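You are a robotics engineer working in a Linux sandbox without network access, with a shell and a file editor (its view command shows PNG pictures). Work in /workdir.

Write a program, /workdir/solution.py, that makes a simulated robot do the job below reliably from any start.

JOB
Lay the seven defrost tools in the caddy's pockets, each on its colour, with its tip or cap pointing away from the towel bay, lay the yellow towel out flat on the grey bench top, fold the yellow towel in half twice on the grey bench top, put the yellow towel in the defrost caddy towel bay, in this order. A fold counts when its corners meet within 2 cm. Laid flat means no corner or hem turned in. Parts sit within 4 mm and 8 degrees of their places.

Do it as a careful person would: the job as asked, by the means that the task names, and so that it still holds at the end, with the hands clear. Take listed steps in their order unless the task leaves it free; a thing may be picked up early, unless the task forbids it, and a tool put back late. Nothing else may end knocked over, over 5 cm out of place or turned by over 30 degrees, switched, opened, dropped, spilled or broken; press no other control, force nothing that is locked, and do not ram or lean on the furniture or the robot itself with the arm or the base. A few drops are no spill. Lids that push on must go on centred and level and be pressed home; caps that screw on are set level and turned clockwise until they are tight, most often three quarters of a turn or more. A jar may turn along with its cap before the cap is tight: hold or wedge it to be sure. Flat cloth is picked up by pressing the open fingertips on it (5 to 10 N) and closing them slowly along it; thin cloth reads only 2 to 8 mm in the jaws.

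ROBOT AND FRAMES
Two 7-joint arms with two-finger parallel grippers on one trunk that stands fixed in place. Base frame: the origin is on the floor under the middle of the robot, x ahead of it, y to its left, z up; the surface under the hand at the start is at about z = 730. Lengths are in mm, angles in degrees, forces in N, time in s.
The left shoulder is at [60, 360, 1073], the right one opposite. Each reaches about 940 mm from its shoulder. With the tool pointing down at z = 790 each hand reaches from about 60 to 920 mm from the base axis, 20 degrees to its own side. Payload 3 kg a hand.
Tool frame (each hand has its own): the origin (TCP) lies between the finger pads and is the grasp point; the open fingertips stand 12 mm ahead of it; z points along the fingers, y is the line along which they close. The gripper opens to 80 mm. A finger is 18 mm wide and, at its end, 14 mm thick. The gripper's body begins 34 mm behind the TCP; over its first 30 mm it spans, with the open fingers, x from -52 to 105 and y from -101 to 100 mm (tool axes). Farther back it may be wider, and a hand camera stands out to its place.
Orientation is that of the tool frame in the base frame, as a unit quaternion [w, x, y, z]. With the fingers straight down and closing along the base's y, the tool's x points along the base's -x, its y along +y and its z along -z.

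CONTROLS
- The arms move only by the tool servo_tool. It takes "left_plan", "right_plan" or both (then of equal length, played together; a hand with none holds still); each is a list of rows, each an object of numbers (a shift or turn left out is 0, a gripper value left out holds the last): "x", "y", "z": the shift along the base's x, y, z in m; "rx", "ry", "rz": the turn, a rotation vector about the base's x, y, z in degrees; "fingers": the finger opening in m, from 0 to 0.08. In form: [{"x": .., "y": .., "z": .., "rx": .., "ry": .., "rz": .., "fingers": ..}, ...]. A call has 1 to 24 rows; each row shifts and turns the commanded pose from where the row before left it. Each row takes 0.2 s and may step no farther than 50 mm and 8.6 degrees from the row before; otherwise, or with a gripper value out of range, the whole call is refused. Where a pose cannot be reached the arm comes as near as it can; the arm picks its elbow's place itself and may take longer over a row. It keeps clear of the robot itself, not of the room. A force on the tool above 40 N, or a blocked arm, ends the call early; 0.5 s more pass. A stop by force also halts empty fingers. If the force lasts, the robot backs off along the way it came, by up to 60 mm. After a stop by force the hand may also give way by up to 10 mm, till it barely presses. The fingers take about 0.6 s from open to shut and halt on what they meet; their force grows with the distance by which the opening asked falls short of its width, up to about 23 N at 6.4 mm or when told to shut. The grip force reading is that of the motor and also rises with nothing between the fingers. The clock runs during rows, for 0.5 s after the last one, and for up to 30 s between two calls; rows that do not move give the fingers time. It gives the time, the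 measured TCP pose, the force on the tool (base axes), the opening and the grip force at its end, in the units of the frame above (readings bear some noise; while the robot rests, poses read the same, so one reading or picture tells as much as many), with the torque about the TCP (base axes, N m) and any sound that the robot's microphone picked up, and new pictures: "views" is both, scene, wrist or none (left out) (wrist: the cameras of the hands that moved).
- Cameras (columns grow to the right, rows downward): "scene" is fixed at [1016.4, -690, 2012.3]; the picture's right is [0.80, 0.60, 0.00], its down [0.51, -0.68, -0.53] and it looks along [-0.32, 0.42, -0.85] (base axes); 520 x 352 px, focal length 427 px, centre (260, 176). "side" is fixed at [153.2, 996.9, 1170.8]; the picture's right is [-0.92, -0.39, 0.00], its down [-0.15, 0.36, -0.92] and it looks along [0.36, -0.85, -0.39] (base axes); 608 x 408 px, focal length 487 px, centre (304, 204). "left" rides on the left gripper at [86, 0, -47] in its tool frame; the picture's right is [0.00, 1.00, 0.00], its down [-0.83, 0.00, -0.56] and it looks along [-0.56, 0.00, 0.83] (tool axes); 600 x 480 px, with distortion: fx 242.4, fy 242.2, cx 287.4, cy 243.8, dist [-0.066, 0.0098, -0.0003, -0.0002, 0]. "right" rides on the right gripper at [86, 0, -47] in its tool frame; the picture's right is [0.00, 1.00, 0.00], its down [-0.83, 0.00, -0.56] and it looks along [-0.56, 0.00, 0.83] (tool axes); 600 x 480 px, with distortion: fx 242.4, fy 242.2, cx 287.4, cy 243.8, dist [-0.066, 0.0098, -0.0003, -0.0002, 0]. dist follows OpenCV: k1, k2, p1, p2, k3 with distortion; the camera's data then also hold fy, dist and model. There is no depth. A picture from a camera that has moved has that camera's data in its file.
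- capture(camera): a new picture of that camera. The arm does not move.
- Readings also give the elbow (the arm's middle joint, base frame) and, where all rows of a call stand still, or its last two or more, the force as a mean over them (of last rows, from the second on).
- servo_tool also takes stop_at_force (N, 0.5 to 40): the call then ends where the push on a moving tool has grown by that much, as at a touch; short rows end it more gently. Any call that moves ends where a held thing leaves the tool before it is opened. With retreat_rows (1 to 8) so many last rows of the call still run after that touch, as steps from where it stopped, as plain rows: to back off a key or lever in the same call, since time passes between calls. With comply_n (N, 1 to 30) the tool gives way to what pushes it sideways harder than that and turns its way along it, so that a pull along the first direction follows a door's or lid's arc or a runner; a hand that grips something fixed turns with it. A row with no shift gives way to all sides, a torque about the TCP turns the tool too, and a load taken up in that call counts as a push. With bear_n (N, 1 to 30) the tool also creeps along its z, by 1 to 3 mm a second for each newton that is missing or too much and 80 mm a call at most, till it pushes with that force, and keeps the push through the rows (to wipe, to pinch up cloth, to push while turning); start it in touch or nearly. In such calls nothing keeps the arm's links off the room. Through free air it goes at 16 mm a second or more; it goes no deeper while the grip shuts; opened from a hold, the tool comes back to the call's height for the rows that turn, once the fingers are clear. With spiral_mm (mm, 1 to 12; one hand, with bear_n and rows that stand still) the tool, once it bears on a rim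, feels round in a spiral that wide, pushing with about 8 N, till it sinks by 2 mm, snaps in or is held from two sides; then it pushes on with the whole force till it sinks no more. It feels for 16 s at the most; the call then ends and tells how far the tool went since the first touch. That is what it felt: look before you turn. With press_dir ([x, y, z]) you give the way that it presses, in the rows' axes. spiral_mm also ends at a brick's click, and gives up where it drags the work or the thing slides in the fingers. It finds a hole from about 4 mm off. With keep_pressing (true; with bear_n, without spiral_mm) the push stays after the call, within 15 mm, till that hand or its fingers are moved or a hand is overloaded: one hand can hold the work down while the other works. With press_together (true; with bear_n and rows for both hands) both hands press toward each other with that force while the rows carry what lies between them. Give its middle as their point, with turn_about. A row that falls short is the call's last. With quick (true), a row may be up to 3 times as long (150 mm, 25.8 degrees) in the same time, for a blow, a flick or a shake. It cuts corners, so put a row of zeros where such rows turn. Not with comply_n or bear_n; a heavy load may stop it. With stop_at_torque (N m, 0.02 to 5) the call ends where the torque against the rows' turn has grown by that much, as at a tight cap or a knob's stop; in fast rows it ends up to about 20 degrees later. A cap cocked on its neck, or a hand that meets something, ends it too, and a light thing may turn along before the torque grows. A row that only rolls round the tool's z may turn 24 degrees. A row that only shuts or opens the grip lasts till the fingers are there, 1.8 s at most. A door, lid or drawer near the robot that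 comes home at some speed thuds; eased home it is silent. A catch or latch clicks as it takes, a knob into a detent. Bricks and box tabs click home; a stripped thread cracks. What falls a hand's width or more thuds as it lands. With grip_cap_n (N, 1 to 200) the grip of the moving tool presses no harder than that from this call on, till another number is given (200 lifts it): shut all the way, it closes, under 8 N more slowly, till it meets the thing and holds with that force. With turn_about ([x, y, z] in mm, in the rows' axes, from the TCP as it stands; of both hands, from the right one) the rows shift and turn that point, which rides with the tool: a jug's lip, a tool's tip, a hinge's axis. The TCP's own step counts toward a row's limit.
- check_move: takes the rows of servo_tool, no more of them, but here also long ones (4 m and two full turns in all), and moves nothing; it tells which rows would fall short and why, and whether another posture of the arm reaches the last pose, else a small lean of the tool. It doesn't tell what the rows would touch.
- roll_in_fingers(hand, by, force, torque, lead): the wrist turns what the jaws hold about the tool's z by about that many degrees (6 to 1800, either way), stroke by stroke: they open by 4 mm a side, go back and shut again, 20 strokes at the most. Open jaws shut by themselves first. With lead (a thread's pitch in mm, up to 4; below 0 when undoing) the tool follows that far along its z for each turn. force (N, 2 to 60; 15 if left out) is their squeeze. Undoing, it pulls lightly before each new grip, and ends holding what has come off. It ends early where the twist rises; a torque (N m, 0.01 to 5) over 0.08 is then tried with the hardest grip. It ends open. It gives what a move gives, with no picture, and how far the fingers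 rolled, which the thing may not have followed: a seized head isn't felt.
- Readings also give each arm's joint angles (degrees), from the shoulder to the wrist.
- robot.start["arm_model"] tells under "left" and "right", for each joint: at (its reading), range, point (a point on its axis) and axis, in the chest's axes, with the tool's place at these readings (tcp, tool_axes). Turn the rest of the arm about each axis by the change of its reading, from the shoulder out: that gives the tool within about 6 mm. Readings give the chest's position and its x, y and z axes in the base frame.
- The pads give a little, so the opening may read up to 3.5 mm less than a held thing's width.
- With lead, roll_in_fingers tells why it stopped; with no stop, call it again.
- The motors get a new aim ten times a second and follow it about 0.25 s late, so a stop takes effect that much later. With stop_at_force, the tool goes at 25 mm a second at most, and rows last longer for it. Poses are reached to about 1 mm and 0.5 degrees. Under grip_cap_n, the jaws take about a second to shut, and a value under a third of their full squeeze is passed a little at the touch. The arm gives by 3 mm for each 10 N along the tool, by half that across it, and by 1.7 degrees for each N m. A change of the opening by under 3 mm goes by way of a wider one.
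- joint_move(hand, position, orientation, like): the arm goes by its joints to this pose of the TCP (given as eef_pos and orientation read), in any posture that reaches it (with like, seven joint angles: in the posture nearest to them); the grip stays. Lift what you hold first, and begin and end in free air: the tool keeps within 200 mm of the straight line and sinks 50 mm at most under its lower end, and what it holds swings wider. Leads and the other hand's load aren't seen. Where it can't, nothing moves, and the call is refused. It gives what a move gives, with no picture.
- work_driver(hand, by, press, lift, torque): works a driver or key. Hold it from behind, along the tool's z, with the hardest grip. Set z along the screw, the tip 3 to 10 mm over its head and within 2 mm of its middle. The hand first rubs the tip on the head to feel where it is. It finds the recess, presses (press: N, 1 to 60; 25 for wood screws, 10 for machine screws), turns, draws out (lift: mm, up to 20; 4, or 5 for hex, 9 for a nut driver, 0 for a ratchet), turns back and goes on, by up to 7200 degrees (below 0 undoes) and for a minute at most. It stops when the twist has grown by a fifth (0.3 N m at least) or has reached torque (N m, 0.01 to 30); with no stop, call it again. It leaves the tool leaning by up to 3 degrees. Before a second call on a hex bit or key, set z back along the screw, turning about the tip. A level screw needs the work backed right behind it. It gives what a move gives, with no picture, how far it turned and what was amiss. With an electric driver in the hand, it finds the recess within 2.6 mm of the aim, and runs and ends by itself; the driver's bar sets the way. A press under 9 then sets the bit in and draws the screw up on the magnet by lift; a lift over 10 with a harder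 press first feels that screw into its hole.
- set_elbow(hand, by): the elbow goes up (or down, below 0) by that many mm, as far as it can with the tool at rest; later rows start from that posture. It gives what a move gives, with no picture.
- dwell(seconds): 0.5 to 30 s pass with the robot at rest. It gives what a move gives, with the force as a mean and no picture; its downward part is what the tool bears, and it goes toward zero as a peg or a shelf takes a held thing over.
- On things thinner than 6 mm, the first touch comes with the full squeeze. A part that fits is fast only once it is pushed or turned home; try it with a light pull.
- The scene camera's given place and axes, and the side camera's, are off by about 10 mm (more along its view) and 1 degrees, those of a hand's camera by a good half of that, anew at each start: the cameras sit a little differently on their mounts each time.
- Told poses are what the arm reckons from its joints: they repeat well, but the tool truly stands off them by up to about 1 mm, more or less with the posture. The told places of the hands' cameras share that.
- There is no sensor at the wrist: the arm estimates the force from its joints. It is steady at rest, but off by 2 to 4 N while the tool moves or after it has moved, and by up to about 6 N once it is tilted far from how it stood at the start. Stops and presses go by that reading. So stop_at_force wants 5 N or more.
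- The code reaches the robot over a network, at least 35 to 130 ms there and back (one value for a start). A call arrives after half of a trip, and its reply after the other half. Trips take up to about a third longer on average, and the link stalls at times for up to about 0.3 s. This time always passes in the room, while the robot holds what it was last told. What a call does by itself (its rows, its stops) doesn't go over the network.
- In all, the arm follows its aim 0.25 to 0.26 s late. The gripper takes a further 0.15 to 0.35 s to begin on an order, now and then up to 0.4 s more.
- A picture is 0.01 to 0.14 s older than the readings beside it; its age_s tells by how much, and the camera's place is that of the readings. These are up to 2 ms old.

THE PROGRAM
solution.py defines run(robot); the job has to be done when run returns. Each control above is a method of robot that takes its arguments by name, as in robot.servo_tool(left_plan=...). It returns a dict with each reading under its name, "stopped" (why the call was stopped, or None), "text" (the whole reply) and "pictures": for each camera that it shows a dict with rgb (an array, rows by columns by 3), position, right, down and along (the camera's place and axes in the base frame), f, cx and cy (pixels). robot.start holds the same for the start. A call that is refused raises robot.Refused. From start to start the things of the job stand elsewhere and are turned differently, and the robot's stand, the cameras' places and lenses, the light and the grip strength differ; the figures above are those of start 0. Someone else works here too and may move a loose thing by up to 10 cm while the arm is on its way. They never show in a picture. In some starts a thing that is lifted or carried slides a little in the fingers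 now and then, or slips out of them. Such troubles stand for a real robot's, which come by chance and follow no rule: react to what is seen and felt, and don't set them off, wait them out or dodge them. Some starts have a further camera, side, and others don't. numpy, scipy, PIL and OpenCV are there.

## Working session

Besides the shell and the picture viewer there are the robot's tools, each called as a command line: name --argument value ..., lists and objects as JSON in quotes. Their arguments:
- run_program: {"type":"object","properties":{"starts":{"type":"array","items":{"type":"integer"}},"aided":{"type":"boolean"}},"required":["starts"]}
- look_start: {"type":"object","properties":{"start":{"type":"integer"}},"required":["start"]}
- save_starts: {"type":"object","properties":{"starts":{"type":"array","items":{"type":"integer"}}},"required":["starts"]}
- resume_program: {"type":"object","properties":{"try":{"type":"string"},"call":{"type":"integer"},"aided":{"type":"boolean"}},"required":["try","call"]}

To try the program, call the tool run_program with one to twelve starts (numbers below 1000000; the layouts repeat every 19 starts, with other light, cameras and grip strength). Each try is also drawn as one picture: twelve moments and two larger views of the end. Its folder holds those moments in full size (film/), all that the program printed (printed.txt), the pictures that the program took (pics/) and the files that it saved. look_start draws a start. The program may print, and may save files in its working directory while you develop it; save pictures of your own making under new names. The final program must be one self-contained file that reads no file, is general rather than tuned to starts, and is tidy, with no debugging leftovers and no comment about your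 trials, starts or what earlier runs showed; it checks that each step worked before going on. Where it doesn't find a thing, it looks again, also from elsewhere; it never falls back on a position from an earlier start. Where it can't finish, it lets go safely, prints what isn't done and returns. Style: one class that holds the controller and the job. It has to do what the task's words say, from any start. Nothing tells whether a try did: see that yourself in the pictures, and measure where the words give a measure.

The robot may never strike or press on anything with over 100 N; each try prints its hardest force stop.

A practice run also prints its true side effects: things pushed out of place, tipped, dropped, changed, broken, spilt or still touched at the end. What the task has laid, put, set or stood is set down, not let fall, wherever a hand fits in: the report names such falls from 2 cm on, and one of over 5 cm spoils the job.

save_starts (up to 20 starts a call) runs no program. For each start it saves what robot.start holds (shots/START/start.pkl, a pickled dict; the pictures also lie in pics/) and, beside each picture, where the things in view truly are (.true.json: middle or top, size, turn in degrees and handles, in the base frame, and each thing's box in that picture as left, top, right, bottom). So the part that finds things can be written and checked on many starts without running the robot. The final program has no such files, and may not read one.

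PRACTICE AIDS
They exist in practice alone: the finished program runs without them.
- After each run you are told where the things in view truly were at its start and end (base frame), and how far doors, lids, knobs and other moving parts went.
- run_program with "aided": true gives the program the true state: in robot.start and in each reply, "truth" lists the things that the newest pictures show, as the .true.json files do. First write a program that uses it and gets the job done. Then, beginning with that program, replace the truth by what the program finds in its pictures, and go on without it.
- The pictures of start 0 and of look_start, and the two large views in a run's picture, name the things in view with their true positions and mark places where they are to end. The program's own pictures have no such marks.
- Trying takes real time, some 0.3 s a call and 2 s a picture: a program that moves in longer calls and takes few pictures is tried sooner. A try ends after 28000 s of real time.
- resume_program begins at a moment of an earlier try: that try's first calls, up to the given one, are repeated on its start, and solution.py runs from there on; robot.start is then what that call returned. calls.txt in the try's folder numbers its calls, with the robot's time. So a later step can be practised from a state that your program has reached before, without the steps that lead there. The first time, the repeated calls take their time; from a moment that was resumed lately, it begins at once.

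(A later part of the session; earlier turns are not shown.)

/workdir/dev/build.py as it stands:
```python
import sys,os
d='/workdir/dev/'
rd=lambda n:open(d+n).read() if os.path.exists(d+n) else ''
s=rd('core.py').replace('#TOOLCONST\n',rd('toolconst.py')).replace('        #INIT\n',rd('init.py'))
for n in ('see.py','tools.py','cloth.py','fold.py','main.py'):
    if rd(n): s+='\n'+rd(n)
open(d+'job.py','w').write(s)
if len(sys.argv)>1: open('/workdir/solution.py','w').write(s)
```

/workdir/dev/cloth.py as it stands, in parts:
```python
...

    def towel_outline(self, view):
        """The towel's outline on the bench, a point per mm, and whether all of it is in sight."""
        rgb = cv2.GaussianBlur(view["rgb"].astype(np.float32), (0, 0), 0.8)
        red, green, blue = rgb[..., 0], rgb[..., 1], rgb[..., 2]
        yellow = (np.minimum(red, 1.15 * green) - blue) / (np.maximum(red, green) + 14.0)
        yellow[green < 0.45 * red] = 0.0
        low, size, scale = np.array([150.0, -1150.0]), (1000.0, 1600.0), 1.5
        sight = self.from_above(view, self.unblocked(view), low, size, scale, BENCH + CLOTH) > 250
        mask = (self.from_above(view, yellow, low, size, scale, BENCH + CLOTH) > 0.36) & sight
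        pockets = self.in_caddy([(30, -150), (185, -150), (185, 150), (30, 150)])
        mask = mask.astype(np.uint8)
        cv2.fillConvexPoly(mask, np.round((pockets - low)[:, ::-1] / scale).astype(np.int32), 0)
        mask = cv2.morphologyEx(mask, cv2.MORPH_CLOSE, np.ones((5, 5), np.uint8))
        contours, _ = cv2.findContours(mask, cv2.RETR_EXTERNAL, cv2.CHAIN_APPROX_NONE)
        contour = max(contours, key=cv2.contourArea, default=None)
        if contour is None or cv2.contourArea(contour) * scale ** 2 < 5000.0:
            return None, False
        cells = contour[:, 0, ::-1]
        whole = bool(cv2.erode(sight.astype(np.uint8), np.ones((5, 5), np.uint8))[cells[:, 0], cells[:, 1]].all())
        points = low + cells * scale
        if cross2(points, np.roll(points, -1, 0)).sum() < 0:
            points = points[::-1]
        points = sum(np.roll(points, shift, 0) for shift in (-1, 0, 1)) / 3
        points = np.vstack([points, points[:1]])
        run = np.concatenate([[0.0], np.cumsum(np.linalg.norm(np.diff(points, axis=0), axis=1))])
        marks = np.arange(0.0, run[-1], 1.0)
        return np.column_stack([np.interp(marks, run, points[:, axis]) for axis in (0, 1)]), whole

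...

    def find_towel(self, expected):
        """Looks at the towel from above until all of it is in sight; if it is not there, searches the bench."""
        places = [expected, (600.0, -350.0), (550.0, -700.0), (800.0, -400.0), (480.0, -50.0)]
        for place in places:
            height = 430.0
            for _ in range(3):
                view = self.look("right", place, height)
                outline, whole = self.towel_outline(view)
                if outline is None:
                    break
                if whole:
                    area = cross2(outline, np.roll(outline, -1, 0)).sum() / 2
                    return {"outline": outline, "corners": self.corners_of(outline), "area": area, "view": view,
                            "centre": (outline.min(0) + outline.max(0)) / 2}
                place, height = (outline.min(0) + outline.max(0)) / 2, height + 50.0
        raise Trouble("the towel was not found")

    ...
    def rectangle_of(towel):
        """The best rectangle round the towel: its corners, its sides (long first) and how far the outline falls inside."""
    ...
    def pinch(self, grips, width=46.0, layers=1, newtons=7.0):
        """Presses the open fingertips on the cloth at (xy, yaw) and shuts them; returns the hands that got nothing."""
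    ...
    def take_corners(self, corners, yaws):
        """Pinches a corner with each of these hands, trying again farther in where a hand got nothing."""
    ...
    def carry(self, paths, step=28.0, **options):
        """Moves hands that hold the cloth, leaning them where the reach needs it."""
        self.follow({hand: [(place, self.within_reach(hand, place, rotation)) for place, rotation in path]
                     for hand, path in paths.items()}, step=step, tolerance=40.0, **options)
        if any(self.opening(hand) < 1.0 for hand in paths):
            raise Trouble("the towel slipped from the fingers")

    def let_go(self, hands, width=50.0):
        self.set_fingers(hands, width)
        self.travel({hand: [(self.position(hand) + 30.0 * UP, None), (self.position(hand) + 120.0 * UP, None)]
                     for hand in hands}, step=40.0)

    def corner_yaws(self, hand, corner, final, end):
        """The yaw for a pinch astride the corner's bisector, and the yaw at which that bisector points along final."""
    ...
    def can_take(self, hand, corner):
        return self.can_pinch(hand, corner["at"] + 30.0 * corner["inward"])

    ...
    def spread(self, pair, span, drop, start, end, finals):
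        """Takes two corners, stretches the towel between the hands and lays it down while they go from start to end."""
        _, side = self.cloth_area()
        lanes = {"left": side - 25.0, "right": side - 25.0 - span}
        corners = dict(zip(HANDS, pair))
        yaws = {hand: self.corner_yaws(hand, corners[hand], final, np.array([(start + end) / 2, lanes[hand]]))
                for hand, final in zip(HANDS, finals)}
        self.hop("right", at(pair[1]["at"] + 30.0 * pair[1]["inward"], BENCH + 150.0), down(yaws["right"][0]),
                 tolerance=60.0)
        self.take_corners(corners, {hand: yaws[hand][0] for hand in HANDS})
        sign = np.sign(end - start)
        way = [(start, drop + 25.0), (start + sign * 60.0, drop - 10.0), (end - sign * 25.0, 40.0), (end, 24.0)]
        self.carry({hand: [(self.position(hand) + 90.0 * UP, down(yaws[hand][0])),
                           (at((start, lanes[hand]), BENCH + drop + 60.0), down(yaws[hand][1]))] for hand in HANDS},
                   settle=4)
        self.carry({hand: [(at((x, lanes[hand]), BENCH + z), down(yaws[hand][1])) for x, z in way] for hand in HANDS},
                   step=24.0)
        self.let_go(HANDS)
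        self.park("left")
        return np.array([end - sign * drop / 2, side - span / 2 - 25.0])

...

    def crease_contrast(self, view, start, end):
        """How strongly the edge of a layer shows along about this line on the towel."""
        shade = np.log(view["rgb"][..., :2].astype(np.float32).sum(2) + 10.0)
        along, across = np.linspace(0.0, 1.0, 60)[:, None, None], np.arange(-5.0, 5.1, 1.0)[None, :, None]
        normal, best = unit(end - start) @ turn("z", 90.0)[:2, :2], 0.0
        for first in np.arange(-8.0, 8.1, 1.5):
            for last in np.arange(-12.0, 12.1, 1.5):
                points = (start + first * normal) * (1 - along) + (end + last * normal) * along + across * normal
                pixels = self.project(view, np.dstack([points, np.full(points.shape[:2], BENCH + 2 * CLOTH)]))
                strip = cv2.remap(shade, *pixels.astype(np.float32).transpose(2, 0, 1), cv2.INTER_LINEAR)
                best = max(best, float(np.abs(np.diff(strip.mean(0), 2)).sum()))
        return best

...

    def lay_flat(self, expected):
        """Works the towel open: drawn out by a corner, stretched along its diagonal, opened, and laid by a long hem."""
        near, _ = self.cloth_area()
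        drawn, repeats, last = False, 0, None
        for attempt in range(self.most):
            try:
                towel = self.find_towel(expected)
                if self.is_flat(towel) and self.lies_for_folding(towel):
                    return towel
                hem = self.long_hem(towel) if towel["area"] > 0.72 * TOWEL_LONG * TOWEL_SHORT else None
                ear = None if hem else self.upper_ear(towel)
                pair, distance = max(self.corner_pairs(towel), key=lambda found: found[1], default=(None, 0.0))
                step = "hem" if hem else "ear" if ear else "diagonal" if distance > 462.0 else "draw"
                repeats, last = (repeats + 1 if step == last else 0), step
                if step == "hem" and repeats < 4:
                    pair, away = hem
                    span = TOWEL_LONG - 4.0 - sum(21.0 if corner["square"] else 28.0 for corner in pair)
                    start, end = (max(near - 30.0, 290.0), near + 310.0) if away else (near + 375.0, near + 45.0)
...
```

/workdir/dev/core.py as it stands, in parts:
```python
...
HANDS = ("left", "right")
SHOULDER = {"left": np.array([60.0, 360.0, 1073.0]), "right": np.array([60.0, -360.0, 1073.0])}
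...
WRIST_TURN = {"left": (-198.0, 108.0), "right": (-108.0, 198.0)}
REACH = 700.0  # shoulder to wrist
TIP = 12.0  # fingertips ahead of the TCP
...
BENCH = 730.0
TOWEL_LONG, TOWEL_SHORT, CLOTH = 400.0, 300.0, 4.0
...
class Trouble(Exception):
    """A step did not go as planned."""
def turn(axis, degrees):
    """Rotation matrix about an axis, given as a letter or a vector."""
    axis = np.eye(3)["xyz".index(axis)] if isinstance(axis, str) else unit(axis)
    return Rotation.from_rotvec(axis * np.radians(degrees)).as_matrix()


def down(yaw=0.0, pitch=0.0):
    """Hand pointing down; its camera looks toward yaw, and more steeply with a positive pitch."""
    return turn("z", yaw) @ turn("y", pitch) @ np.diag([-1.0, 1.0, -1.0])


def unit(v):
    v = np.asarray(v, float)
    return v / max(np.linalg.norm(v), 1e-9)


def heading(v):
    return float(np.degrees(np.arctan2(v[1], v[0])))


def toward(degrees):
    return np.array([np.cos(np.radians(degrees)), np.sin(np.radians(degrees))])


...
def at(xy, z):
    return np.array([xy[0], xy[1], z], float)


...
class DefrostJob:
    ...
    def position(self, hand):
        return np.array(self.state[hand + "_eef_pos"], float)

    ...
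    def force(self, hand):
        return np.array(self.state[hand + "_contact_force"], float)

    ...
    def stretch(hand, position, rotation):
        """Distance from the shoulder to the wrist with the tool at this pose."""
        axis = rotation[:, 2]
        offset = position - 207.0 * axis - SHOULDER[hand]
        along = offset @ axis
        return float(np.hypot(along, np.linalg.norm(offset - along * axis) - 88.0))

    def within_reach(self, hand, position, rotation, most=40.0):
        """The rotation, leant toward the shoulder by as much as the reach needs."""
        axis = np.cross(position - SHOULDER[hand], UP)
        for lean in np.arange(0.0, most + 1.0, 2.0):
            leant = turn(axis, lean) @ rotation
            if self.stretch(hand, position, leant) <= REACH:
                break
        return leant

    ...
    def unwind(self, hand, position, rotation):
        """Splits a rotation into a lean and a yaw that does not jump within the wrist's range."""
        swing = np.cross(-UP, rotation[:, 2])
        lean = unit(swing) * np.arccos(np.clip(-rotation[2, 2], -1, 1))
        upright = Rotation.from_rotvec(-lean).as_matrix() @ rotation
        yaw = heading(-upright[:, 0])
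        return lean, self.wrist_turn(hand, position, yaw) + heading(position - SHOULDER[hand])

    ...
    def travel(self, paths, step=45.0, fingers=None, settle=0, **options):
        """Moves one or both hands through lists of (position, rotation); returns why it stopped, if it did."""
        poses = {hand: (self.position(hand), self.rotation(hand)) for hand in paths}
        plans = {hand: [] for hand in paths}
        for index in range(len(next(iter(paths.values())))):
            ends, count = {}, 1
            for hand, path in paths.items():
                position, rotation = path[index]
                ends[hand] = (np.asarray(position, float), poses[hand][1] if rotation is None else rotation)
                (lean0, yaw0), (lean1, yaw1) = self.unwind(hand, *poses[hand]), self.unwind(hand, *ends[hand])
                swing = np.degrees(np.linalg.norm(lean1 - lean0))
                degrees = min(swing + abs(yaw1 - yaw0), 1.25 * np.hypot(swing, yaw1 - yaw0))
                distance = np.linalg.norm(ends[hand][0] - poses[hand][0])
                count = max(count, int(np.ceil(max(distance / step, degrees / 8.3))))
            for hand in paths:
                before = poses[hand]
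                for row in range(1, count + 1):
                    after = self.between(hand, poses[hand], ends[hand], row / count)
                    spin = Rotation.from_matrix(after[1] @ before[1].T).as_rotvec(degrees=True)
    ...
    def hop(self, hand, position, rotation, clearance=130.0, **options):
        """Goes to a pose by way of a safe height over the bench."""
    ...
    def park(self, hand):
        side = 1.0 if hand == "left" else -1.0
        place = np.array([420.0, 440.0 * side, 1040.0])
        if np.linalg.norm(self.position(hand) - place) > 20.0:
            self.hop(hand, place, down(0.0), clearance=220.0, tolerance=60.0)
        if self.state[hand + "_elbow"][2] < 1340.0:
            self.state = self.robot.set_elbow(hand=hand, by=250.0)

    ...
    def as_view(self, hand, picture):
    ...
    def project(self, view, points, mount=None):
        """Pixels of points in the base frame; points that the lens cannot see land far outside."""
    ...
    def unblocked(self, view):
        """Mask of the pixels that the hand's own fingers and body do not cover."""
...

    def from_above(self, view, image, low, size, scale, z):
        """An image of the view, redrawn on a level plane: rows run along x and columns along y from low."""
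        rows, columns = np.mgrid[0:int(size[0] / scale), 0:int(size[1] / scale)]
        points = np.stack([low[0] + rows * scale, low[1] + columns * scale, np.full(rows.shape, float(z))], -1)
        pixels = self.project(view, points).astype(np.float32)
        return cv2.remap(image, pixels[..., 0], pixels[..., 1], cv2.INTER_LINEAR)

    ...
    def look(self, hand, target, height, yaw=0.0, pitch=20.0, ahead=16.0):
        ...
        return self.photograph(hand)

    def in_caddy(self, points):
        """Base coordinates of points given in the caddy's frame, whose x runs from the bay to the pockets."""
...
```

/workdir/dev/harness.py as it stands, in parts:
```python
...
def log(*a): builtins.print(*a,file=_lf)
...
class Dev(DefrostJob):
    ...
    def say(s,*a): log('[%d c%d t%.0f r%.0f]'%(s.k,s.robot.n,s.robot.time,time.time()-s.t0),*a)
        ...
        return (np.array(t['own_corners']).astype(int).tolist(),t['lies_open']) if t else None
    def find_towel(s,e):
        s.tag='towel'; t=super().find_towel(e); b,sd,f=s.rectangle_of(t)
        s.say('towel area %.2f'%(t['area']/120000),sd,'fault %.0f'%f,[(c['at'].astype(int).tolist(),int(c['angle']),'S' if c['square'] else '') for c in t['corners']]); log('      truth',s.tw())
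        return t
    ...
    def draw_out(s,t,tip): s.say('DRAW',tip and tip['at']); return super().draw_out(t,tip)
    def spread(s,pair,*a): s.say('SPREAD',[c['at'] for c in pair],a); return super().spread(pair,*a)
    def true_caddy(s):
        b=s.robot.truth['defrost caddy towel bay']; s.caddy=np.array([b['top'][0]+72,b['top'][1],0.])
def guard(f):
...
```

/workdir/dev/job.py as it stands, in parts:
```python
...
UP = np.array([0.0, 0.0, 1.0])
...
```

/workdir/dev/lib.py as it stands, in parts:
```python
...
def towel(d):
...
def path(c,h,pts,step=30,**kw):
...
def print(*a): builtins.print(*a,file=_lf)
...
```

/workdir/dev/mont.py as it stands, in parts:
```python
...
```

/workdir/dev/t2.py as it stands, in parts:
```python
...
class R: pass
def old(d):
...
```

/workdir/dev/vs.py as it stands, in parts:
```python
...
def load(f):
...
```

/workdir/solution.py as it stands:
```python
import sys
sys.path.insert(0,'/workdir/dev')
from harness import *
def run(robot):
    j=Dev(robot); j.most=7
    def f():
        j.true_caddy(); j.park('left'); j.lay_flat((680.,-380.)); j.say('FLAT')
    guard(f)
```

View /workdir/dev/m1.png

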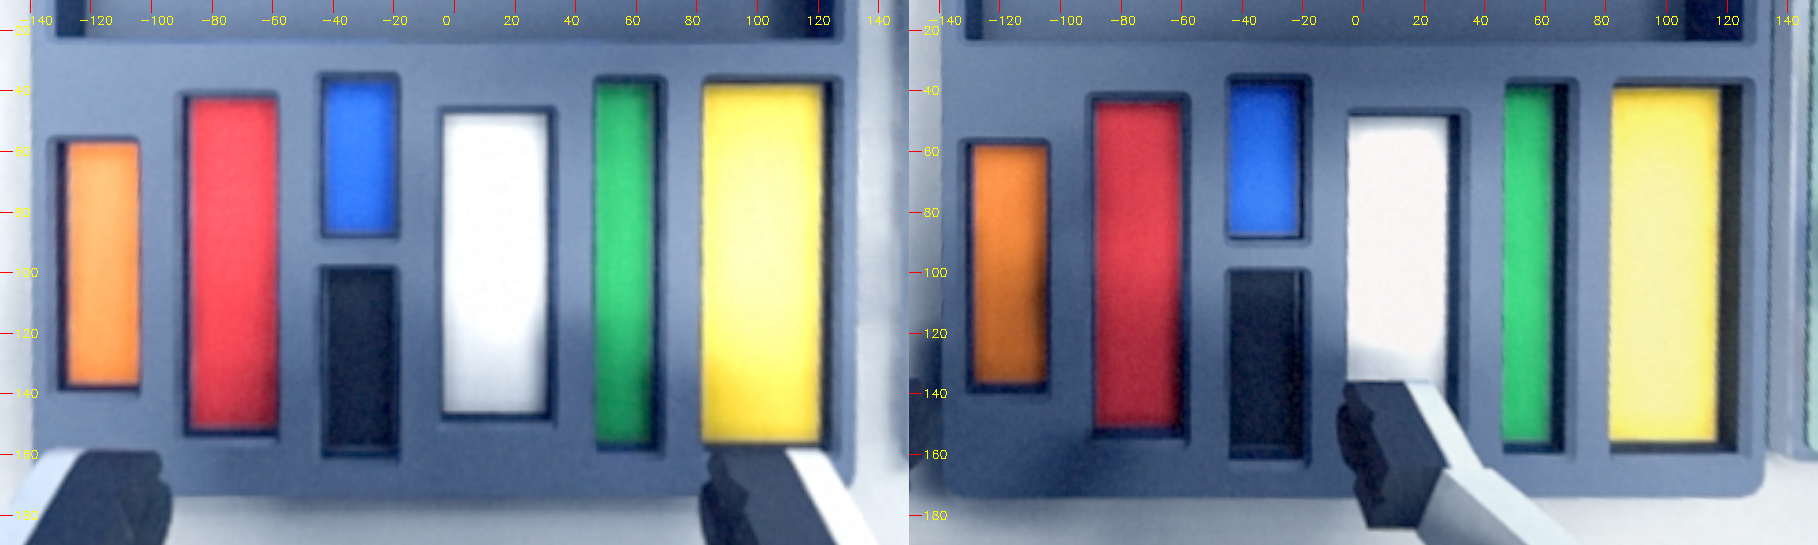

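```bash
cd /workdir; cat > dev/t3.py <<'E'
from t2 import *
np.set_printoptions(precision=2,suppress=True,linewidth=200)
L=pickle.load(open('runs/004_start1/log.pkl','rb'))
V=[old(L[i])[1] for i in range(8)]; j=old(L[0])[0]
P0=np.array([[98,-115,80,24],[98,-73,110,28],[62,-30,50,22],[98,14,100,34],[98,57,120,18],[98,103,120,40]],float)
def pts(P,zf,m):
    F=[];Rm=[];N=[]
    for (x,y,l,w),(_,_,l0,w0) in zip(P,P0):
        for n,h,s,s0 in (((1,0),l,w,w0),((-1,0),l,w,w0),((0,1),w,l,l0),((0,-1),w,l,l0)):
            n=np.array(n,float); t=n[::-1]
            for u in np.linspace(-.5,.5,max(3,int(s0/8)))*(s-8):
                p=np.array([535+x,170+y])+n*h/2+t*u
                F.append([*p,zf]); Rm.append([*(p+n*m),754]); N.append([*n,0])
    return np.array(F),np.array(Rm),np.array(N)
def un(x): return x[:6],x[6:30].reshape(6,4),x[30],x[31]
x=np.r_[np.zeros(6),P0.ravel(),745,2]
for reach in (7,5,3,2,2):
    mt,P,zf,m=un(x); F,Rm,N=pts(P,zf,m); obs=[]
    for v in V:
        f=j.project(v,F,mt); r=j.project(v,Rm,mt); T=np.cross(N,UP)
        t=j.project(v,F+T,mt)-f; n=np.c_[t[:,1],-t[:,0]]; n/=np.linalg.norm(n,axis=1)[:,None]; n*=np.sign(((j.project(v,F+N,mt)-f)*n).sum(1))[:,None]
        gap=((r-f)*n).sum(1); rim=gap<0; p=np.where(rim[:,None],r,f)
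        s=np.arange(-reach-1,reach+1.01,.25); q=(p[:,None]+s[None,:,None]*n[:,None]).astype(np.float32)
        pr=cv2.remap(v['rgb'].astype(np.float32),q[...,0],q[...,1],cv2.INTER_CUBIC)
        g=np.linalg.norm(pr[:,8:]-pr[:,:-8],axis=2)*(pr[:,8:].max(2)<pr[:,:-8].max(2)+20); k=g.argmax(1)
        ok=(cv2.remap(j.unblocked(v),q[...,0],q[...,1],cv2.INTER_NEAREST).min(1)>0)&(g.max(1)>30)&((gap<0)|(gap>2))
        obs.append((v,ok,rim,n,p+n*s[4:-4][k][:,None]))
    def res(x):
        mt,P,zf,m=un(x); F,Rm,N=pts(P,zf,m)
        return np.concatenate([((j.project(v,np.where(rim[:,None],Rm,F),mt)-o)*n).sum(1)[ok] for v,ok,rim,n,o in obs])
    r=least_squares(res,x,loss='soft_l1',f_scale=.3); x=r.x; print(reach,len(r.fun),np.median(abs(r.fun)),r.fun.std())
sd=np.sqrt(np.diag(np.linalg.inv(r.jac.T@r.jac)))*.3
print(*un(x),sep='\n'); print('sd',sd[:10],sd[30:])
E
cd /workdir; PYTHONPATH=dev python3 dev/t3.py
```

```text
Traceback (most recent call last):
  File "/workdir/dev/t3.py", line 1, in <module>
    from t2 import *
  File "/workdir/dev/t2.py", line 3, in <module>
    from job import *
  File "/workdir/dev/job.py", line 2, in <module>
    import cv2
ModuleNotFoundError: No module named 'cv2'
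```

```bash
cd /workdir; python3 dev/t3.py
```

```text
7 1065 0.19572426650067398 1.0781911392455086
5 945 0.2212805991281608 0.7473316393115593
3 948 0.24647062116918939 0.5415218461862852
2 947 0.2431446041868952 0.39976816885208216
2 952 0.24454134180886564 0.402633241791477
[ 2.    0.92 -6.98 -0.42  0.29 -0.02]
[[  99.57 -114.83   80.41   24.43]
 [  99.55  -71.58  110.6    28.64]
 [  63.56  -29.26   51.06   22.62]
 [  99.36   16.49  100.33   34.22]
 [  99.51   60.28  120.88   18.94]
 [  99.52  106.65  120.75   40.48]]
748.1974618188739
1.697219135099988
sd [0.1  0.1  0.1  0.02 0.02 0.01 0.09 0.07 0.17 0.09] [0.11 0.07]
```

```bash
cd /workdir; python3 - <<'E'
import json,glob,numpy as np
for s in range(19):
    T={}
    for f in glob.glob(f'shots/{s}/pics/*.true.json')+glob.glob(f'shots/{s}/*.true.json'):
        d=json.load(open(f)); d=d if isinstance(d,list) else d.get('things',d)
        for t in d: T[t['name']]=t
    if 'leaflet' not in T: print(s,'-'); continue
    c=np.array(T['defrost caddy']['centre'][:2]); l=T['leaflet']; p=np.array(l['centre'][:2])-c; a=np.radians(l['yaw']+90)
    n=np.array([np.cos(a),np.sin(a)]); t=np.array([-n[1],n[0]])
    e=[p-96.5*n+k*210*t for k in(-1,1)]
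    print(s,c,p,l['yaw']+90,np.round(e).tolist(),'x at y=-135,135:',np.interp([-135,135],[e[0][1],e[1][1]],[e[0][0],e[1][0]]).round())
E
cat > dev/toolconst.py <<'E'

# The caddy, in its own frame: x runs from the towel bay to the pockets.
RIM, POCKET_FLOOR, POCKET_MARGIN = 754.0, 748.0, 1.8
BAY_CENTRE, BAY_SIZE, BAY_FLOOR = (-72.0, 0.0), (190.0, 252.0), 734.0
# Each pocket's centre, the length and width of its coloured floor, and that colour.
POCKETS = {
    "seal wax stick": (99.5, -114.8, 80.0, 24.0, (235, 125, 40)),
    "probe thermometer": (99.5, -71.4, 110.0, 28.0, (215, 35, 45)),
    "door wedge": (63.5, -29.0, 50.0, 22.0, (25, 75, 220)),
    "drain bung": (130.5, -29.0, 60.0, 22.0, (18, 20, 28)),
    "de-icer spray": (99.5, 16.6, 100.0, 34.0, (225, 228, 235)),
    "seal brush": (99.5, 60.3, 120.0, 18.0, (25, 150, 70)),
    "frost scraper": (99.5, 106.7, 120.0, 40.0, (240, 220, 60)),
}
E
cat > dev/see.py <<'E'
    # ----------------------------------------------------- seeing the caddy

    @staticmethod
    def chroma(rgb):
        """Red against green and yellow against blue, whatever the brightness."""
        red, green, blue = np.moveaxis(np.asarray(rgb, np.float32), -1, 0)
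        total = red + green + blue + 60.0
        return np.stack([(red - green) / total, ((red + green) / 2 - blue) / total], -1)

    def match_pockets(self, view):
        """The caddy's pose that best explains the row of colours in a view, and how well it does."""
        low, size, scale = np.array([150.0, -450.0]), (900.0, 1300.0), 3.0
        image = self.from_above(view, self.chroma(view["rgb"]), low, size, scale, POCKET_FLOOR)
        image += np.random.default_rng(0).normal(0.0, 0.01, image.shape).astype(np.float32)
        best = (-1.0, None)
        for yaw in np.arange(-40.0, 41.0, 4.0):
            rotation = turn("z", yaw)[:2, :2]
            half = np.ceil(np.abs(rotation) @ (66.0, 130.0) / scale).astype(int)
            pattern = np.full((*(2 * half + 1), 3), (60, 70, 95), np.uint8)
            for x, y, length, width, colour in POCKETS.values():
                box = (x - 99.5, y) + np.array([(-1, -1), (1, -1), (1, 1), (-1, 1)]) * (length / 2, width / 2)
                cv2.fillConvexPoly(pattern, np.round(box @ rotation.T / scale + half)[:, ::-1].astype(np.int32), colour)
            scores = cv2.matchTemplate(image, self.chroma(pattern), cv2.TM_CCOEFF_NORMED)
            cell = np.unravel_index(np.argmax(scores), scores.shape)
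            if scores[cell] > best[0]:
                best = (float(scores[cell]), np.append(low + (cell + half) * scale - 99.5 * toward(yaw), yaw))
        return best

    def pocket_edges(self, view, names, reach):
        """Points on these pockets' outlines, the pixels near which they show, and the directions across them there."""
        points, normals = [], []
        for name in names:
            x, y, length, width, _ = POCKETS[name]
            for normal, depth, span in ((0, length, width), (90, width, length), (180, length, width), (270, width, length)):
                for along in np.linspace(-0.5, 0.5, max(3, int(span / 8))) * (span - 8.0):
                    points.append(at((x, y) + toward(normal) * (depth / 2 + 0.25) + toward(normal + 90) * along, 0.0))
                    normals.append(at(toward(normal), 0.0))
        floor, normals = np.array(points) + (POCKET_FLOOR - BENCH) * UP, np.array(normals)
        rim = floor + POCKET_MARGIN * normals + (RIM - POCKET_FLOOR) * UP
        low, high, side, out = (self.project(view, self.in_caddy(p))
                                for p in (floor, rim, floor + np.cross(normals, UP), floor + normals))
        across = (side - low)[:, ::-1] * (1.0, -1.0)
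        across *= (np.sign((across * (out - low)).sum(1)) / np.maximum(np.linalg.norm(across, axis=1), 1e-6))[:, None]
        gap = ((high - low) * across).sum(1)
        hidden = (gap < 0)[:, None]
        steps = np.arange(-reach - 1.0, reach + 1.01, 0.25)
        lines = (np.where(hidden, high, low)[:, None] + steps[:, None] * across[:, None]).astype(np.float32)
        colours = cv2.remap(view["rgb"].astype(np.float32), lines[..., 0], lines[..., 1], cv2.INTER_CUBIC)
        inner, outer = colours[:, :-8], colours[:, 8:]
        contrast = np.linalg.norm(inner - outer, axis=2) * (outer.max(2) < inner.max(2) + 20.0)
        clear = cv2.remap(self.unblocked(view), lines[..., 0], lines[..., 1], cv2.INTER_NEAREST).min(1) > 0
        good = clear & (contrast.max(1) > 22.0) & ((gap < 0) | (gap > 1.2))
        found = lines[np.arange(len(lines)), contrast.argmax(1) + 4]
        return np.where(hidden, rim, floor)[good], found[good], across[good]

    def fit_pockets(self, views, names, hands=(), reaches=(9.0, 5.0, 3.0, 2.0)):
        """Refines the caddy's pose, and the camera mounts of these hands; returns the share of edge points that agree."""
        names = [name for name in names if name != "drain bung"]
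        spread = np.tile([6.0, 6.0, 8.0, 0.8, 0.8, 0.8], len(hands))

        def adopt(values):
            self.caddy = values[:3]
            self.mount.update(zip(hands, values[3:].reshape(-1, 6)))

        def misfit(values):
            adopt(values)
            return np.concatenate([((self.project(view, self.in_caddy(points)) - found) * across).sum(1)
                                   for view, (points, found, across) in zip(views, edges)] + [0.5 * values[3:] / spread])

        for reach in reaches:
            edges = [self.pocket_edges(view, names, reach) for view in views]
            if sum(len(points) for points, _, _ in edges) < 12:
                return 0.0
            fit = least_squares(misfit, np.concatenate([self.caddy] + [self.mount[hand] for hand in hands]),
                                loss="soft_l1", f_scale=0.3, max_nfev=25)
            adopt(fit.x)
        return float(np.mean(np.abs(fit.fun) < 0.8))

    def find_caddy(self):
        """Searches the bench from high up for the row of pockets."""
        for place in ((520.0, 170.0), (560.0, -100.0), (520.0, 420.0), (620.0, 170.0)):
            view = self.look("left", place, 440.0)
            score, self.caddy = self.match_pockets(view)
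            if score > 0.55:
                return view
        raise Trouble("the caddy was not found")

    def calibrate(self):
        """Finds the caddy and, from views of its pockets from several sides, how each camera sits on its hand."""
        for _ in range(3):
            self.park("right")
            views = [self.find_caddy()]
            self.fit_pockets(views, POCKETS)
            for hand, looks in (("left", ((0.0, 200.0, 10.0), (60.0, 215.0, 12.0), (-75.0, 215.0, 12.0), (-150.0, 400.0, 5.0))),
                                ("right", ((90.0, 300.0, 5.0), (0.0, 260.0, 5.0), (45.0, 380.0, 20.0)))):
                for yaw, height, pitch in looks:
                    target = self.in_caddy((75.0, 0.0 if hand == "left" else -50.0))
                    views.append(self.look(hand, target, height, yaw + self.caddy[2], pitch, 8.0))
                self.park(hand)
            agreement = self.fit_pockets(views, POCKETS, HANDS, reaches=(12.0, 8.0, 5.0, 3.0, 2.0))
            if agreement > 0.8:
                return
            self.mount = {hand: np.zeros(6) for hand in HANDS}
        raise Trouble("the cameras could not be calibrated on the caddy")
E
python3 dev/build.py; cat > dev/t4.py <<'E'
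from t2 import *
import time
np.set_printoptions(precision=2,suppress=True,linewidth=200)
L=pickle.load(open('runs/004_start1/log.pkl','rb'))
V=[old(L[i])[1] for i in range(8)]; j=old(L[0])[0]
t=time.time(); s,j.caddy=j.match_pockets(V[0]); print(s,j.caddy,time.time()-t)
print(j.fit_pockets(V[:1],POCKETS),j.caddy); print(j.fit_pockets([V[i] for i in (0,1,5,6)],POCKETS,['left']),j.caddy,j.mount,time.time()-t)
for s in range(19):
    d=pickle.load(open(f'shots/{s}/start.pkl','rb')); r=R(); r.start=d; j=DefrostJob(r)
    print(s,[(round(a,2),b) for a,b in (j.match_pockets(j.as_view(h,d['pictures'][h])) for h in HANDS)])
E
python3 dev/t4.py
```

```text
0 -
1 [535. 170.] [348. -20.] -11.0 [[213.0, -208.0], [293.0, 205.0]] x at y=-135,135: [227. 280.]
2 [535. 170.] [321.  14.] -6.0 [[203.0, -185.0], [247.0, 233.0]] x at y=-135,135: [208. 237.]
3 -
4 -
5 [535. 170.] [327.  24.] -6.0 [[209.0, -175.0], [253.0, 243.0]] x at y=-135,135: [213. 242.]
6 [485. 170.] [324.  56.] 3.0 [[239.0, -159.0], [217.0, 261.0]] x at y=-135,135: [237. 223.]
7 [485. 120.] [348. -27.] -11.0 [[213.0, -215.0], [293.0, 198.0]] x at y=-135,135: [229. 281.]
8 [535. 170.] [333.  37.] -8.0 [[208.0, -158.0], [267.0, 258.0]] x at y=-135,135: [211. 249.]
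9 -
10 -
11 -
12 [485. 120.] [341.   7.] 8.0 [[275.0, -214.0], [216.0, 202.0]] x at y=-135,135: [264. 226.]
13 [585. 120.] [337.   9.] -14.0 [[193.0, -171.0], [294.0, 236.0]] x at y=-135,135: [202. 269.]
14 -
15 -
16 -
17 [585. 120.] [347.  55.] 11.0 [[292.0, -170.0], [212.0, 243.0]] x at y=-135,135: [286. 233.]
18 [535. 220.] [360. -51.] -13.0 [[219.0, -234.0], [313.0, 175.0]] x at y=-135,135: [242. 304.]
0.9212209582328796 [530.5 165.    0. ] 0.20174074172973633
0.39473684210526316 [528.16 165.99   0.17]
0.9861351819757366 [534.88 169.76   0.09] {'left': array([ 1.84,  0.5 , -6.65, -0.49,  0.28, -0.11]), 'right': array([0., 0., 0., 0., 0., 0.])} 0.43154072761535645
0 [(0.94, array([542.5, 177. ,   0. ])), (0.89, array([542.5, 177. ,   0. ]))]
1 [(0.94, array([530.5, 168. ,   0. ])), (0.84, array([527.5, 180. ,   0. ]))]
2 [(0.94, array([533.5, 165. ,   0. ])), (0.91, array([533.5, 168. ,   0. ]))]
3 [(0.92, array([647.5, 165. ,   0. ])), (0.91, array([644.5, 180. ,   0. ]))]
4 [(0.95, array([638.5, 162. ,   0. ])), (0.94, array([635.5, 168. ,   0. ]))]
5 [(0.92, array([539.5, 159. ,   0. ])), (0.79, array([542.5, 189. ,   0. ]))]
6 [(0.92, array([479.5, 174. ,   0. ])), (0.79, array([494.5, 183. ,   0. ]))]
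7 [(0.95, array([482.5, 114. ,   0. ])), (0.91, array([485.5, 120. ,   0. ]))]
8 [(0.95, array([533.5, 174. ,   0. ])), (0.9, array([530.5, 171. ,   0. ]))]
9 [(0.95, array([584.5, 219. ,   0. ])), (0.92, array([584.5, 219. ,   0. ]))]
10 [(0.88, array([575.5, 225. ,   0. ])), (0.94, array([581.5, 222. ,   0. ]))]
11 [(0.96, array([638.5, 168. ,   0. ])), (0.95, array([632.5, 165. ,   0. ]))]
12 [(0.95, array([479.5, 123. ,   0. ])), (0.88, array([497.5, 129. ,   0. ]))]
13 [(0.88, array([584.5, 111. ,   0. ])), (0.9, array([593.5, 126. ,   0. ]))]
14 [(0.94, array([539.5, 177. ,   0. ])), (0.92, array([521.5, 171. ,   0. ]))]
15 [(0.94, array([629.5, 165. ,   0. ])), (0.87, array([644.5, 186. ,   0. ]))]
16 [(0.95, array([593.5, 171. ,   0. ])), (0.93, array([581.5, 174. ,   0. ]))]
17 [(0.95, array([581.5, 123. ,   0. ])), (0.93, array([581.5, 114. ,   0. ]))]
18 [(0.94, array([536.5, 216. ,   0. ])), (0.9, array([530.5, 210. ,   0. ]))]
```

```bash
cd /workdir; python3 - <<'E'
s=open('dev/see.py').read()
a=s.index("    def fit_pockets(")
s=s[:a]+'''    def adjust_to_pockets(self, views, edges, hands):
        """Fits the caddy's pose and these hands' camera mounts to edge points; returns the share of them that agree."""
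        spread = np.tile([6.0, 6.0, 8.0, 0.8, 0.8, 0.8], len(hands))

        def misfit(values):
            self.caddy = values[:3]
            self.mount.update(zip(hands, values[3:].reshape(-1, 6)))
            return np.concatenate([((self.project(view, self.in_caddy(points)) - found) * across).sum(1)
                                   for view, (points, found, across) in zip(views, edges)] + [0.5 * values[3:] / spread])

        if sum(len(points) for points, _, _ in edges) < 12:
            return 0.0
        fit = least_squares(misfit, np.concatenate([self.caddy] + [self.mount[hand] for hand in hands]),
                            loss="soft_l1", f_scale=0.3, max_nfev=40)
        return float(np.mean(np.abs(misfit(fit.x)) < 0.8))

    def fit_pockets(self, views, names, hands=(), reaches=(8.0, 5.0, 3.0, 2.0)):
        for reach in reaches:
            agreement = self.adjust_to_pockets(views, [self.pocket_edges(view, names, reach) for view in views], hands)
        return agreement

    def find_caddy(self):
        """Searches the bench from high up for the row of pockets."""
        for place in ((520.0, 170.0), (560.0, -100.0), (520.0, 420.0), (620.0, 170.0)):
            view = self.look("left", place, 440.0)
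            score, self.caddy = self.match_pockets(view)
            if score > 0.6:
                return view
        raise Trouble("the caddy was not found")

    def calibrate(self):
        """Finds the caddy and, from views of its pockets from several sides, how each camera sits on its hand."""
        looks = {"left": ((0.0, 200.0, 10.0), (60.0, 215.0, 12.0), (-75.0, 215.0, 12.0), (-150.0, 400.0, 5.0)),
                 "right": ((0.0, 260.0, 5.0), (45.0, 380.0, 20.0), (105.0, 300.0, 5.0))}
        for _ in range(3):
            self.park("right")
            views = [self.find_caddy()]
            for hand in HANDS:
                target = self.in_caddy((75.0, 0.0 if hand == "left" else -50.0))
                views += [self.look(hand, target, height, yaw + self.caddy[2], pitch, 8.0)
                          for yaw, height, pitch in looks[hand]]
                self.park(hand)
            edges = []
            for view in views:
                self.caddy = self.match_pockets(view)[1]
                self.fit_pockets([view], POCKETS, [view["hand"]])
                edges.append(self.pocket_edges(view, POCKETS, 2.0))
                self.mount[view["hand"]] = np.zeros(6)
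            self.adjust_to_pockets(views, edges, HANDS)
            if self.fit_pockets(views, POCKETS, HANDS, reaches=(3.0, 2.0)) > 0.75:
                return
            self.mount = {hand: np.zeros(6) for hand in HANDS}
        raise Trouble("the cameras could not be calibrated on the caddy")
'''
s=s.replace('''        for name in names:
            x, y, length, width, _ = POCKETS[name]
''','''        for name in set(names) - {"drain bung"}:
            x, y, length, width, _ = POCKETS[name]
''')
open('dev/see.py','w').write(s)

s=open('dev/core.py').read()
s=s.replace("REACH = 700.0  # shoulder to wrist","REACH, TUCKED = 700.0, 195.0  # most and least from shoulder to wrist")
old=s[s.index("        \"\"\"The rotation, leant toward"):s.index("    @staticmethod\n    def wrist_turn")]
s=s.replace(old,'''        """The rotation, leant toward the shoulder or away from it by as much as the arm needs."""
        axis = np.cross(position - SHOULDER[hand], UP)
        way = 1.0 if self.stretch(hand, position, rotation) > REACH else -1.0
        for lean in np.arange(0.0, most + 1.0, 2.0):
            leant = turn(axis, way * lean) @ rotation
            if TUCKED <= self.stretch(hand, position, leant) <= REACH:
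                break
        return leant

''')
s=s.replace('''                (lean0, yaw0), (lean1, yaw1) = self.unwind(hand, *poses[hand]), self.unwind(hand, *ends[hand])
''','''                if rotation is not None and self.stretch(hand, *ends[hand]) < TUCKED - 15.0:
                    raise Trouble(f"a place is too near the {hand} shoulder")
                (lean0, yaw0), (lean1, yaw1) = self.unwind(hand, *poses[hand]), self.unwind(hand, *ends[hand])
''')
open('dev/core.py','w').write(s)

s=open('dev/cloth.py').read()
a=s.index("    def crease_contrast("); b=s.index("    def lay_flat(")
s=s[:a]+'''    def hem_contrast(self, towel, start, end):
        """How strongly the edge of a layer shows along about this line on the towel."""
        view, shape = towel["view"], towel["outline"].astype(np.float32)
        shade = np.log(view["rgb"][..., :2].astype(np.float32).sum(2) + 10.0)
        along, across = np.linspace(0.0, 1.0, 50)[:, None], np.arange(-26.0, 26.1, 1.0)
        normal = toward(heading(end - start) + 90.0)
        points = (start * (1 - along) + end * along)[:, None] + across[:, None] * normal
        pixels = self.project(view, np.dstack([points, np.full(points.shape[:2], BENCH + 2 * CLOTH)])).astype(np.float32)
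        bends = np.diff(cv2.GaussianBlur(cv2.remap(shade, pixels[..., 0], pixels[..., 1], cv2.INTER_LINEAR), (3, 1), 0), 2)
        bends *= np.array([[cv2.pointPolygonTest(shape, tuple(point), True) > 7.0 for point in row[1:-1]] for row in points])
        columns = range(4, bends.shape[1] - 4)
        lines = (np.round(np.linspace(first, last, 50)).astype(int) for first in columns for last in columns)
        return max(np.abs(bends[np.arange(50)[:, None], line[:, None] + np.arange(-4, 5)].mean(0)).sum() for line in lines)

    def upper_ear(self, towel):
        """Of a towel doubled along its diagonal toward the robot: the upper layer's corner and the ends of the fold."""
        outline, corners = towel["outline"], [corner["at"] for corner in towel["corners"]]
        if len(corners) < 3 or not 0.47 < towel["area"] / (TOWEL_LONG * TOWEL_SHORT) < 0.66:
            return None
        ends = max(((a, b) for a in corners for b in corners if a[1] >= b[1]), key=lambda e: np.linalg.norm(e[0] - e[1]))
        line = unit(ends[1] - ends[0])
        normal = toward(heading(line) - 90.0)
        depths = (outline - ends[0]) @ normal
        if np.linalg.norm(ends[1] - ends[0]) < 445.0 or normal[0] > -0.8 or depths.min() < -35.0 or depths.max() < 180.0:
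            return None
        ears = []
        for tip, way in zip(ends, (1.0, -1.0)):
            ideal = (ends[0] + ends[1]) / 2 + way * 70.0 * line + 240.0 * normal
            place = outline[np.argmin(np.linalg.norm(outline - ideal - 25.0 * normal, axis=1))]
            ear = min(towel["corners"], key=lambda corner: np.linalg.norm(corner["at"] - place))
            if not ear["square"] or np.linalg.norm(ear["at"] - place) > 25.0:
                ear = {"at": place, "inward": -normal}
            aim = (ideal + ear["at"]) / 2
            ears.append((self.hem_contrast(towel, aim + 0.3 * (tip - aim), aim + 0.65 * (tip - aim)), ear))
        self.debug = [(round(c, 3), e["at"]) for c, e in ears]
        ear = max(ears, key=lambda found: found[0])[1]
        return (ear, ends) if self.can_take("right", ear) else None

    def turn_over(self, ear, ends):
        """Opens the doubled towel like a book."""
        normal = toward(heading(ends[1] - ends[0]) + 90.0)
        yaw, _ = self.corner_yaws("right", ear, heading(ear["inward"]), (ends[0] + ends[1]) / 2)
        self.take_corners({"right": ear}, {"right": yaw})
        grip = self.position("right")[:2]
        radius = normal @ (ends[0] - grip)
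        arc = [radius * np.array([1.0 - np.cos(angle), 1.02 * np.sin(angle)]) for angle in np.radians(np.arange(20, 181, 20))]
        self.carry({"right": [(at(grip + normal * ahead, BENCH + 26.0 + up), down(yaw)) for ahead, up in arc]}, step=40.0)
        self.let_go(["right"])
        return (ends[0] + ends[1]) / 2

'''+s[b:]
s=s.replace('''> 0.72 * TOWEL_LONG * TOWEL_SHORT''','''> 0.67 * TOWEL_LONG * TOWEL_SHORT''')
s=s.replace("def find_towel(self, expected):","def find_towel(self, expected, lowest=430.0, layers=1):").replace("            height = 430.0\n","            height = lowest\n").replace("self.towel_outline(view)\n","self.towel_outline(view, BENCH + CLOTH * layers)\n")
s=s.replace("def towel_outline(self, view):","def towel_outline(self, view, z):").replace("low, size, scale, BENCH + CLOTH)","low, size, scale, z)")
s=s.replace('''        self.carry({hand: [(at((x, lanes[hand]), BENCH + z), down(yaws[hand][1])) for x, z in way] for hand in HANDS},
                   step=24.0)
''','''        self.carry({hand: [(at((x, lanes[hand]), BENCH + z), down(yaws[hand][1])) for x, z in way] for hand in HANDS},
                   step=24.0)
        self.debug = [self.force(hand) for hand in HANDS]
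''').replace("(end - sign * 25.0, 40.0), (end, 24.0)]","(end - sign * 35.0, 36.0), (end, 19.0)]")
open('dev/cloth.py','w').write(s)
s=open('dev/harness.py').read()
s=s.replace("def find_towel(s,e):","def find_towel(s,e,*a,**k):").replace("super().find_towel(e)","super().find_towel(e,*a,**k)")
s=s.replace("return super().spread(pair,*a)","r=super().spread(pair,*a); log('      forces',s.debug); return r")
s=s.replace("    def true_caddy(s):","""    def calibrate(s):
        s.tag='cal'; super().calibrate(); s.say('CAL',s.caddy.round(2).tolist(),{h:m.round(2).tolist() for h,m in s.mount.items()}); s.keep()
    def keep(s): pickle.dump((s.caddy,s.mount),open('cal.pkl','wb'))
    def recall(s,run): s.caddy,s.mount=pickle.load(open('/workdir/runs/%s/cal.pkl'%run,'rb')); s.keep()
    def true_caddy(s):""")
open('dev/harness.py','w').write(s)
E
cat > dev/fold.py <<'E'
    # ---------------------------------------------------- folding the towel

    def towel_corners(self, towel):
        """The corners of a rectangular towel: near left, near right, far left, far right."""
        box, _, _ = self.rectangle_of(towel)
        found = [corner["at"] for corner in towel["corners"]]
        places = []
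        for ideal in box:
            nearest = min(found, key=lambda place: np.linalg.norm(place - ideal), default=ideal)
            places.append(nearest if np.linalg.norm(nearest - ideal) < 25.0 else ideal)
        places.sort(key=lambda place: place[0])
        return np.array(sorted(places[:2], key=lambda place: -place[1]) + sorted(places[2:], key=lambda place: -place[1]))

    def fold_over(self, starts, ends, yaws, layers, width):
        """Pinches the towel at the starts and lays it over, in an arch, to the ends."""
        missing = list(starts)
        for newtons in (7.0, 9.0, 10.0):
            missing = self.pinch({hand: (starts[hand], yaws[hand]) for hand in missing}, width, layers, newtons)
            if not missing:
                break
        else:
            raise Trouble("the hem could not be pinched")
        low = BENCH + TIP + 2 * layers * CLOTH + self.p["low"]
        paths = {}
        for hand in starts:
            way = ends[hand] - starts[hand]
            paths[hand] = [(at(starts[hand] + ahead * way, low + up * np.linalg.norm(way)), down(yaws[hand]))
                           for ahead, up in self.p["arch"]]
        self.carry(paths, step=20.0, settle=1)
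        self.let_go(list(starts), 70.0)

    def fold_lengthwise(self, towel):
        """First fold: both hands lay the near hem on the far one."""
        corners = self.towel_corners(towel)
        starts, ends, yaws = {}, {}, {}
        for index, hand in enumerate(HANDS):
            near, far = corners[index], corners[2 + index]
            way = unit(far - near)
            starts[hand] = near + self.p["a"] * way + self.p["s"] * unit(corners[1 - index] - near)
            ends[hand] = far - self.p["b"] * way + self.p["s"] * unit(corners[3 - index] - far)
            yaws[hand] = heading(corners[1 - index] - near)
        self.hop("right", at(starts["right"], BENCH + 150.0), down(yaws["right"]), tolerance=60.0)
        self.fold_over(starts, ends, yaws, 1, self.p["w"])
        self.park("left")
        return self.find_towel((corners.mean(0) + corners[2:].mean(0)) / 2, 330.0, 2)

    def fold_across(self, towel):
        """Second fold: the right hand lays the end that is farther from the caddy on the other."""
        corners = self.towel_corners(towel)
        start, end = corners[[1, 3]].mean(0), corners[[0, 2]].mean(0)
        way = unit(end - start)
        self.fold_over({"right": start + self.p["a2"] * way}, {"right": end - self.p["b2"] * way},
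                       {"right": heading(way) - 90.0}, 2, self.p["w2"])
        return self.find_towel((corners.mean(0) + end) / 2, 300.0, 4)

    def put_in_bay(self, towel):
        """Takes the folded towel by its spine and lays it in the bay, open end first."""
        corners = self.towel_corners(towel)
        spine, end = corners[[1, 3]].mean(0), corners[[0, 2]].mean(0)
        way = unit(end - spine)
        grip, yaw, length = spine + self.p["a3"] * way, heading(way) - 90.0, np.linalg.norm(end - spine)
        if self.pinch({"right": (grip, yaw)}, self.p["w3"], 4):
            raise Trouble("the folded towel could not be pinched")
        lift = [(0.15, 0.45), (0.5, 0.85), (0.8, 1.1), (1.0, 1.35)]
        self.carry({"right": [(at(grip + ahead * length * way, BENCH + 20.0 + up * length), down(yaw)) for ahead, up in lift]})
        lay = [(150.0, 290.0), (150.0, 215.0), (110.0, 190.0), (20.0, 160.0), (-50.0, 100.0), (-85.0, 50.0), (-92.0, 36.0)]
        self.carry({"right": [(self.in_caddy((BAY_CENTRE[0], y, z)), down(self.caddy[2])) for y, z in lay]}, step=22.0, settle=1)
        self.let_go(["right"], 50.0)
E
python3 dev/build.py
cat > solution.py <<'E'
import sys
sys.path.insert(0,'/workdir/dev')
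from harness import *
def run(robot):
    j=Dev(robot); j.most=10
    j.p=dict(a=10.,s=28.,b=16.,w=44.,low=5.,arch=[(.06,.13),(.2,.29),(.4,.38),(.6,.37),(.8,.26),(.94,.1),(1.,0.)],a2=10.,b2=16.,w2=56.,a3=14.,w3=66.)
    def f():
        j.calibrate(); t=j.lay_flat((680.,-380.)); j.say('FLAT')
        t=j.fold_lengthwise(t); j.say('FOLD1')
        t=j.fold_across(t); j.say('FOLD2')
        j.put_in_bay(t); j.find_towel(j.in_caddy((-72,0)),330.,4); j.say('DONE')
    guard(f)
E
cat > dev/t5.py <<'E'
from t2 import *
from vs import load
import time
np.set_printoptions(precision=0,suppress=True,linewidth=200)
for s,k in ((0,4),(12,3),(18,3),(18,4),(18,5),(3,5),(3,6),(7,3),(9,3),(9,6)):
    v=load(f'runs/012_start{s}/v/{k:03d}.pkl'); r=R(); r.start={}; j=DefrostJob(r); j.caddy=v['caddy']; j.look=lambda *a:v; j.debug=None
    t=j.find_towel((0,0)); t0=time.time(); e=j.upper_ear(t); print(s,k,j.debug,e and e[0]['at'],round(time.time()-t0,2))
E
python3 dev/t5.py
```

```text
0 4 [(np.float32(0.016), array([ 394., -365.])), (np.float32(0.166), array([ 372., -207.]))] [ 372. -207.] 0.12
12 3 [(np.float32(0.1), array([ 351., -410.])), (np.float32(0.022), array([ 378., -257.]))] [ 351. -410.] 0.12
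18 3 [(np.float32(0.012), array([ 362., -307.])), (np.float32(0.091), array([ 400., -168.]))] [ 400. -168.] 0.12
18 4 [(np.float32(0.009), array([ 373., -298.])), (np.float32(0.095), array([ 407., -168.]))] [ 407. -168.] 0.13
18 5 None None 0.0
3 5 [(np.float32(0.018), array([ 501., -361.])), (np.float32(0.089), array([ 504., -221.]))] [ 504. -221.] 0.11
3 6 [(np.float32(0.016), array([ 508., -356.])), (np.float32(0.086), array([ 477., -216.]))] [ 477. -216.] 0.11
7 3 [(np.float32(0.091), array([ 347., -396.])), (np.float32(0.018), array([ 389., -269.]))] [ 347. -396.] 0.11
9 3 [(np.float32(0.084), array([ 413., -303.])), (np.float32(0.023), array([ 438., -167.]))] [ 413. -303.] 0.11
9 6 [(np.float32(0.089), array([ 410., -290.])), (np.float32(0.02), array([ 437., -140.]))] [ 410. -290.] 0.11
```

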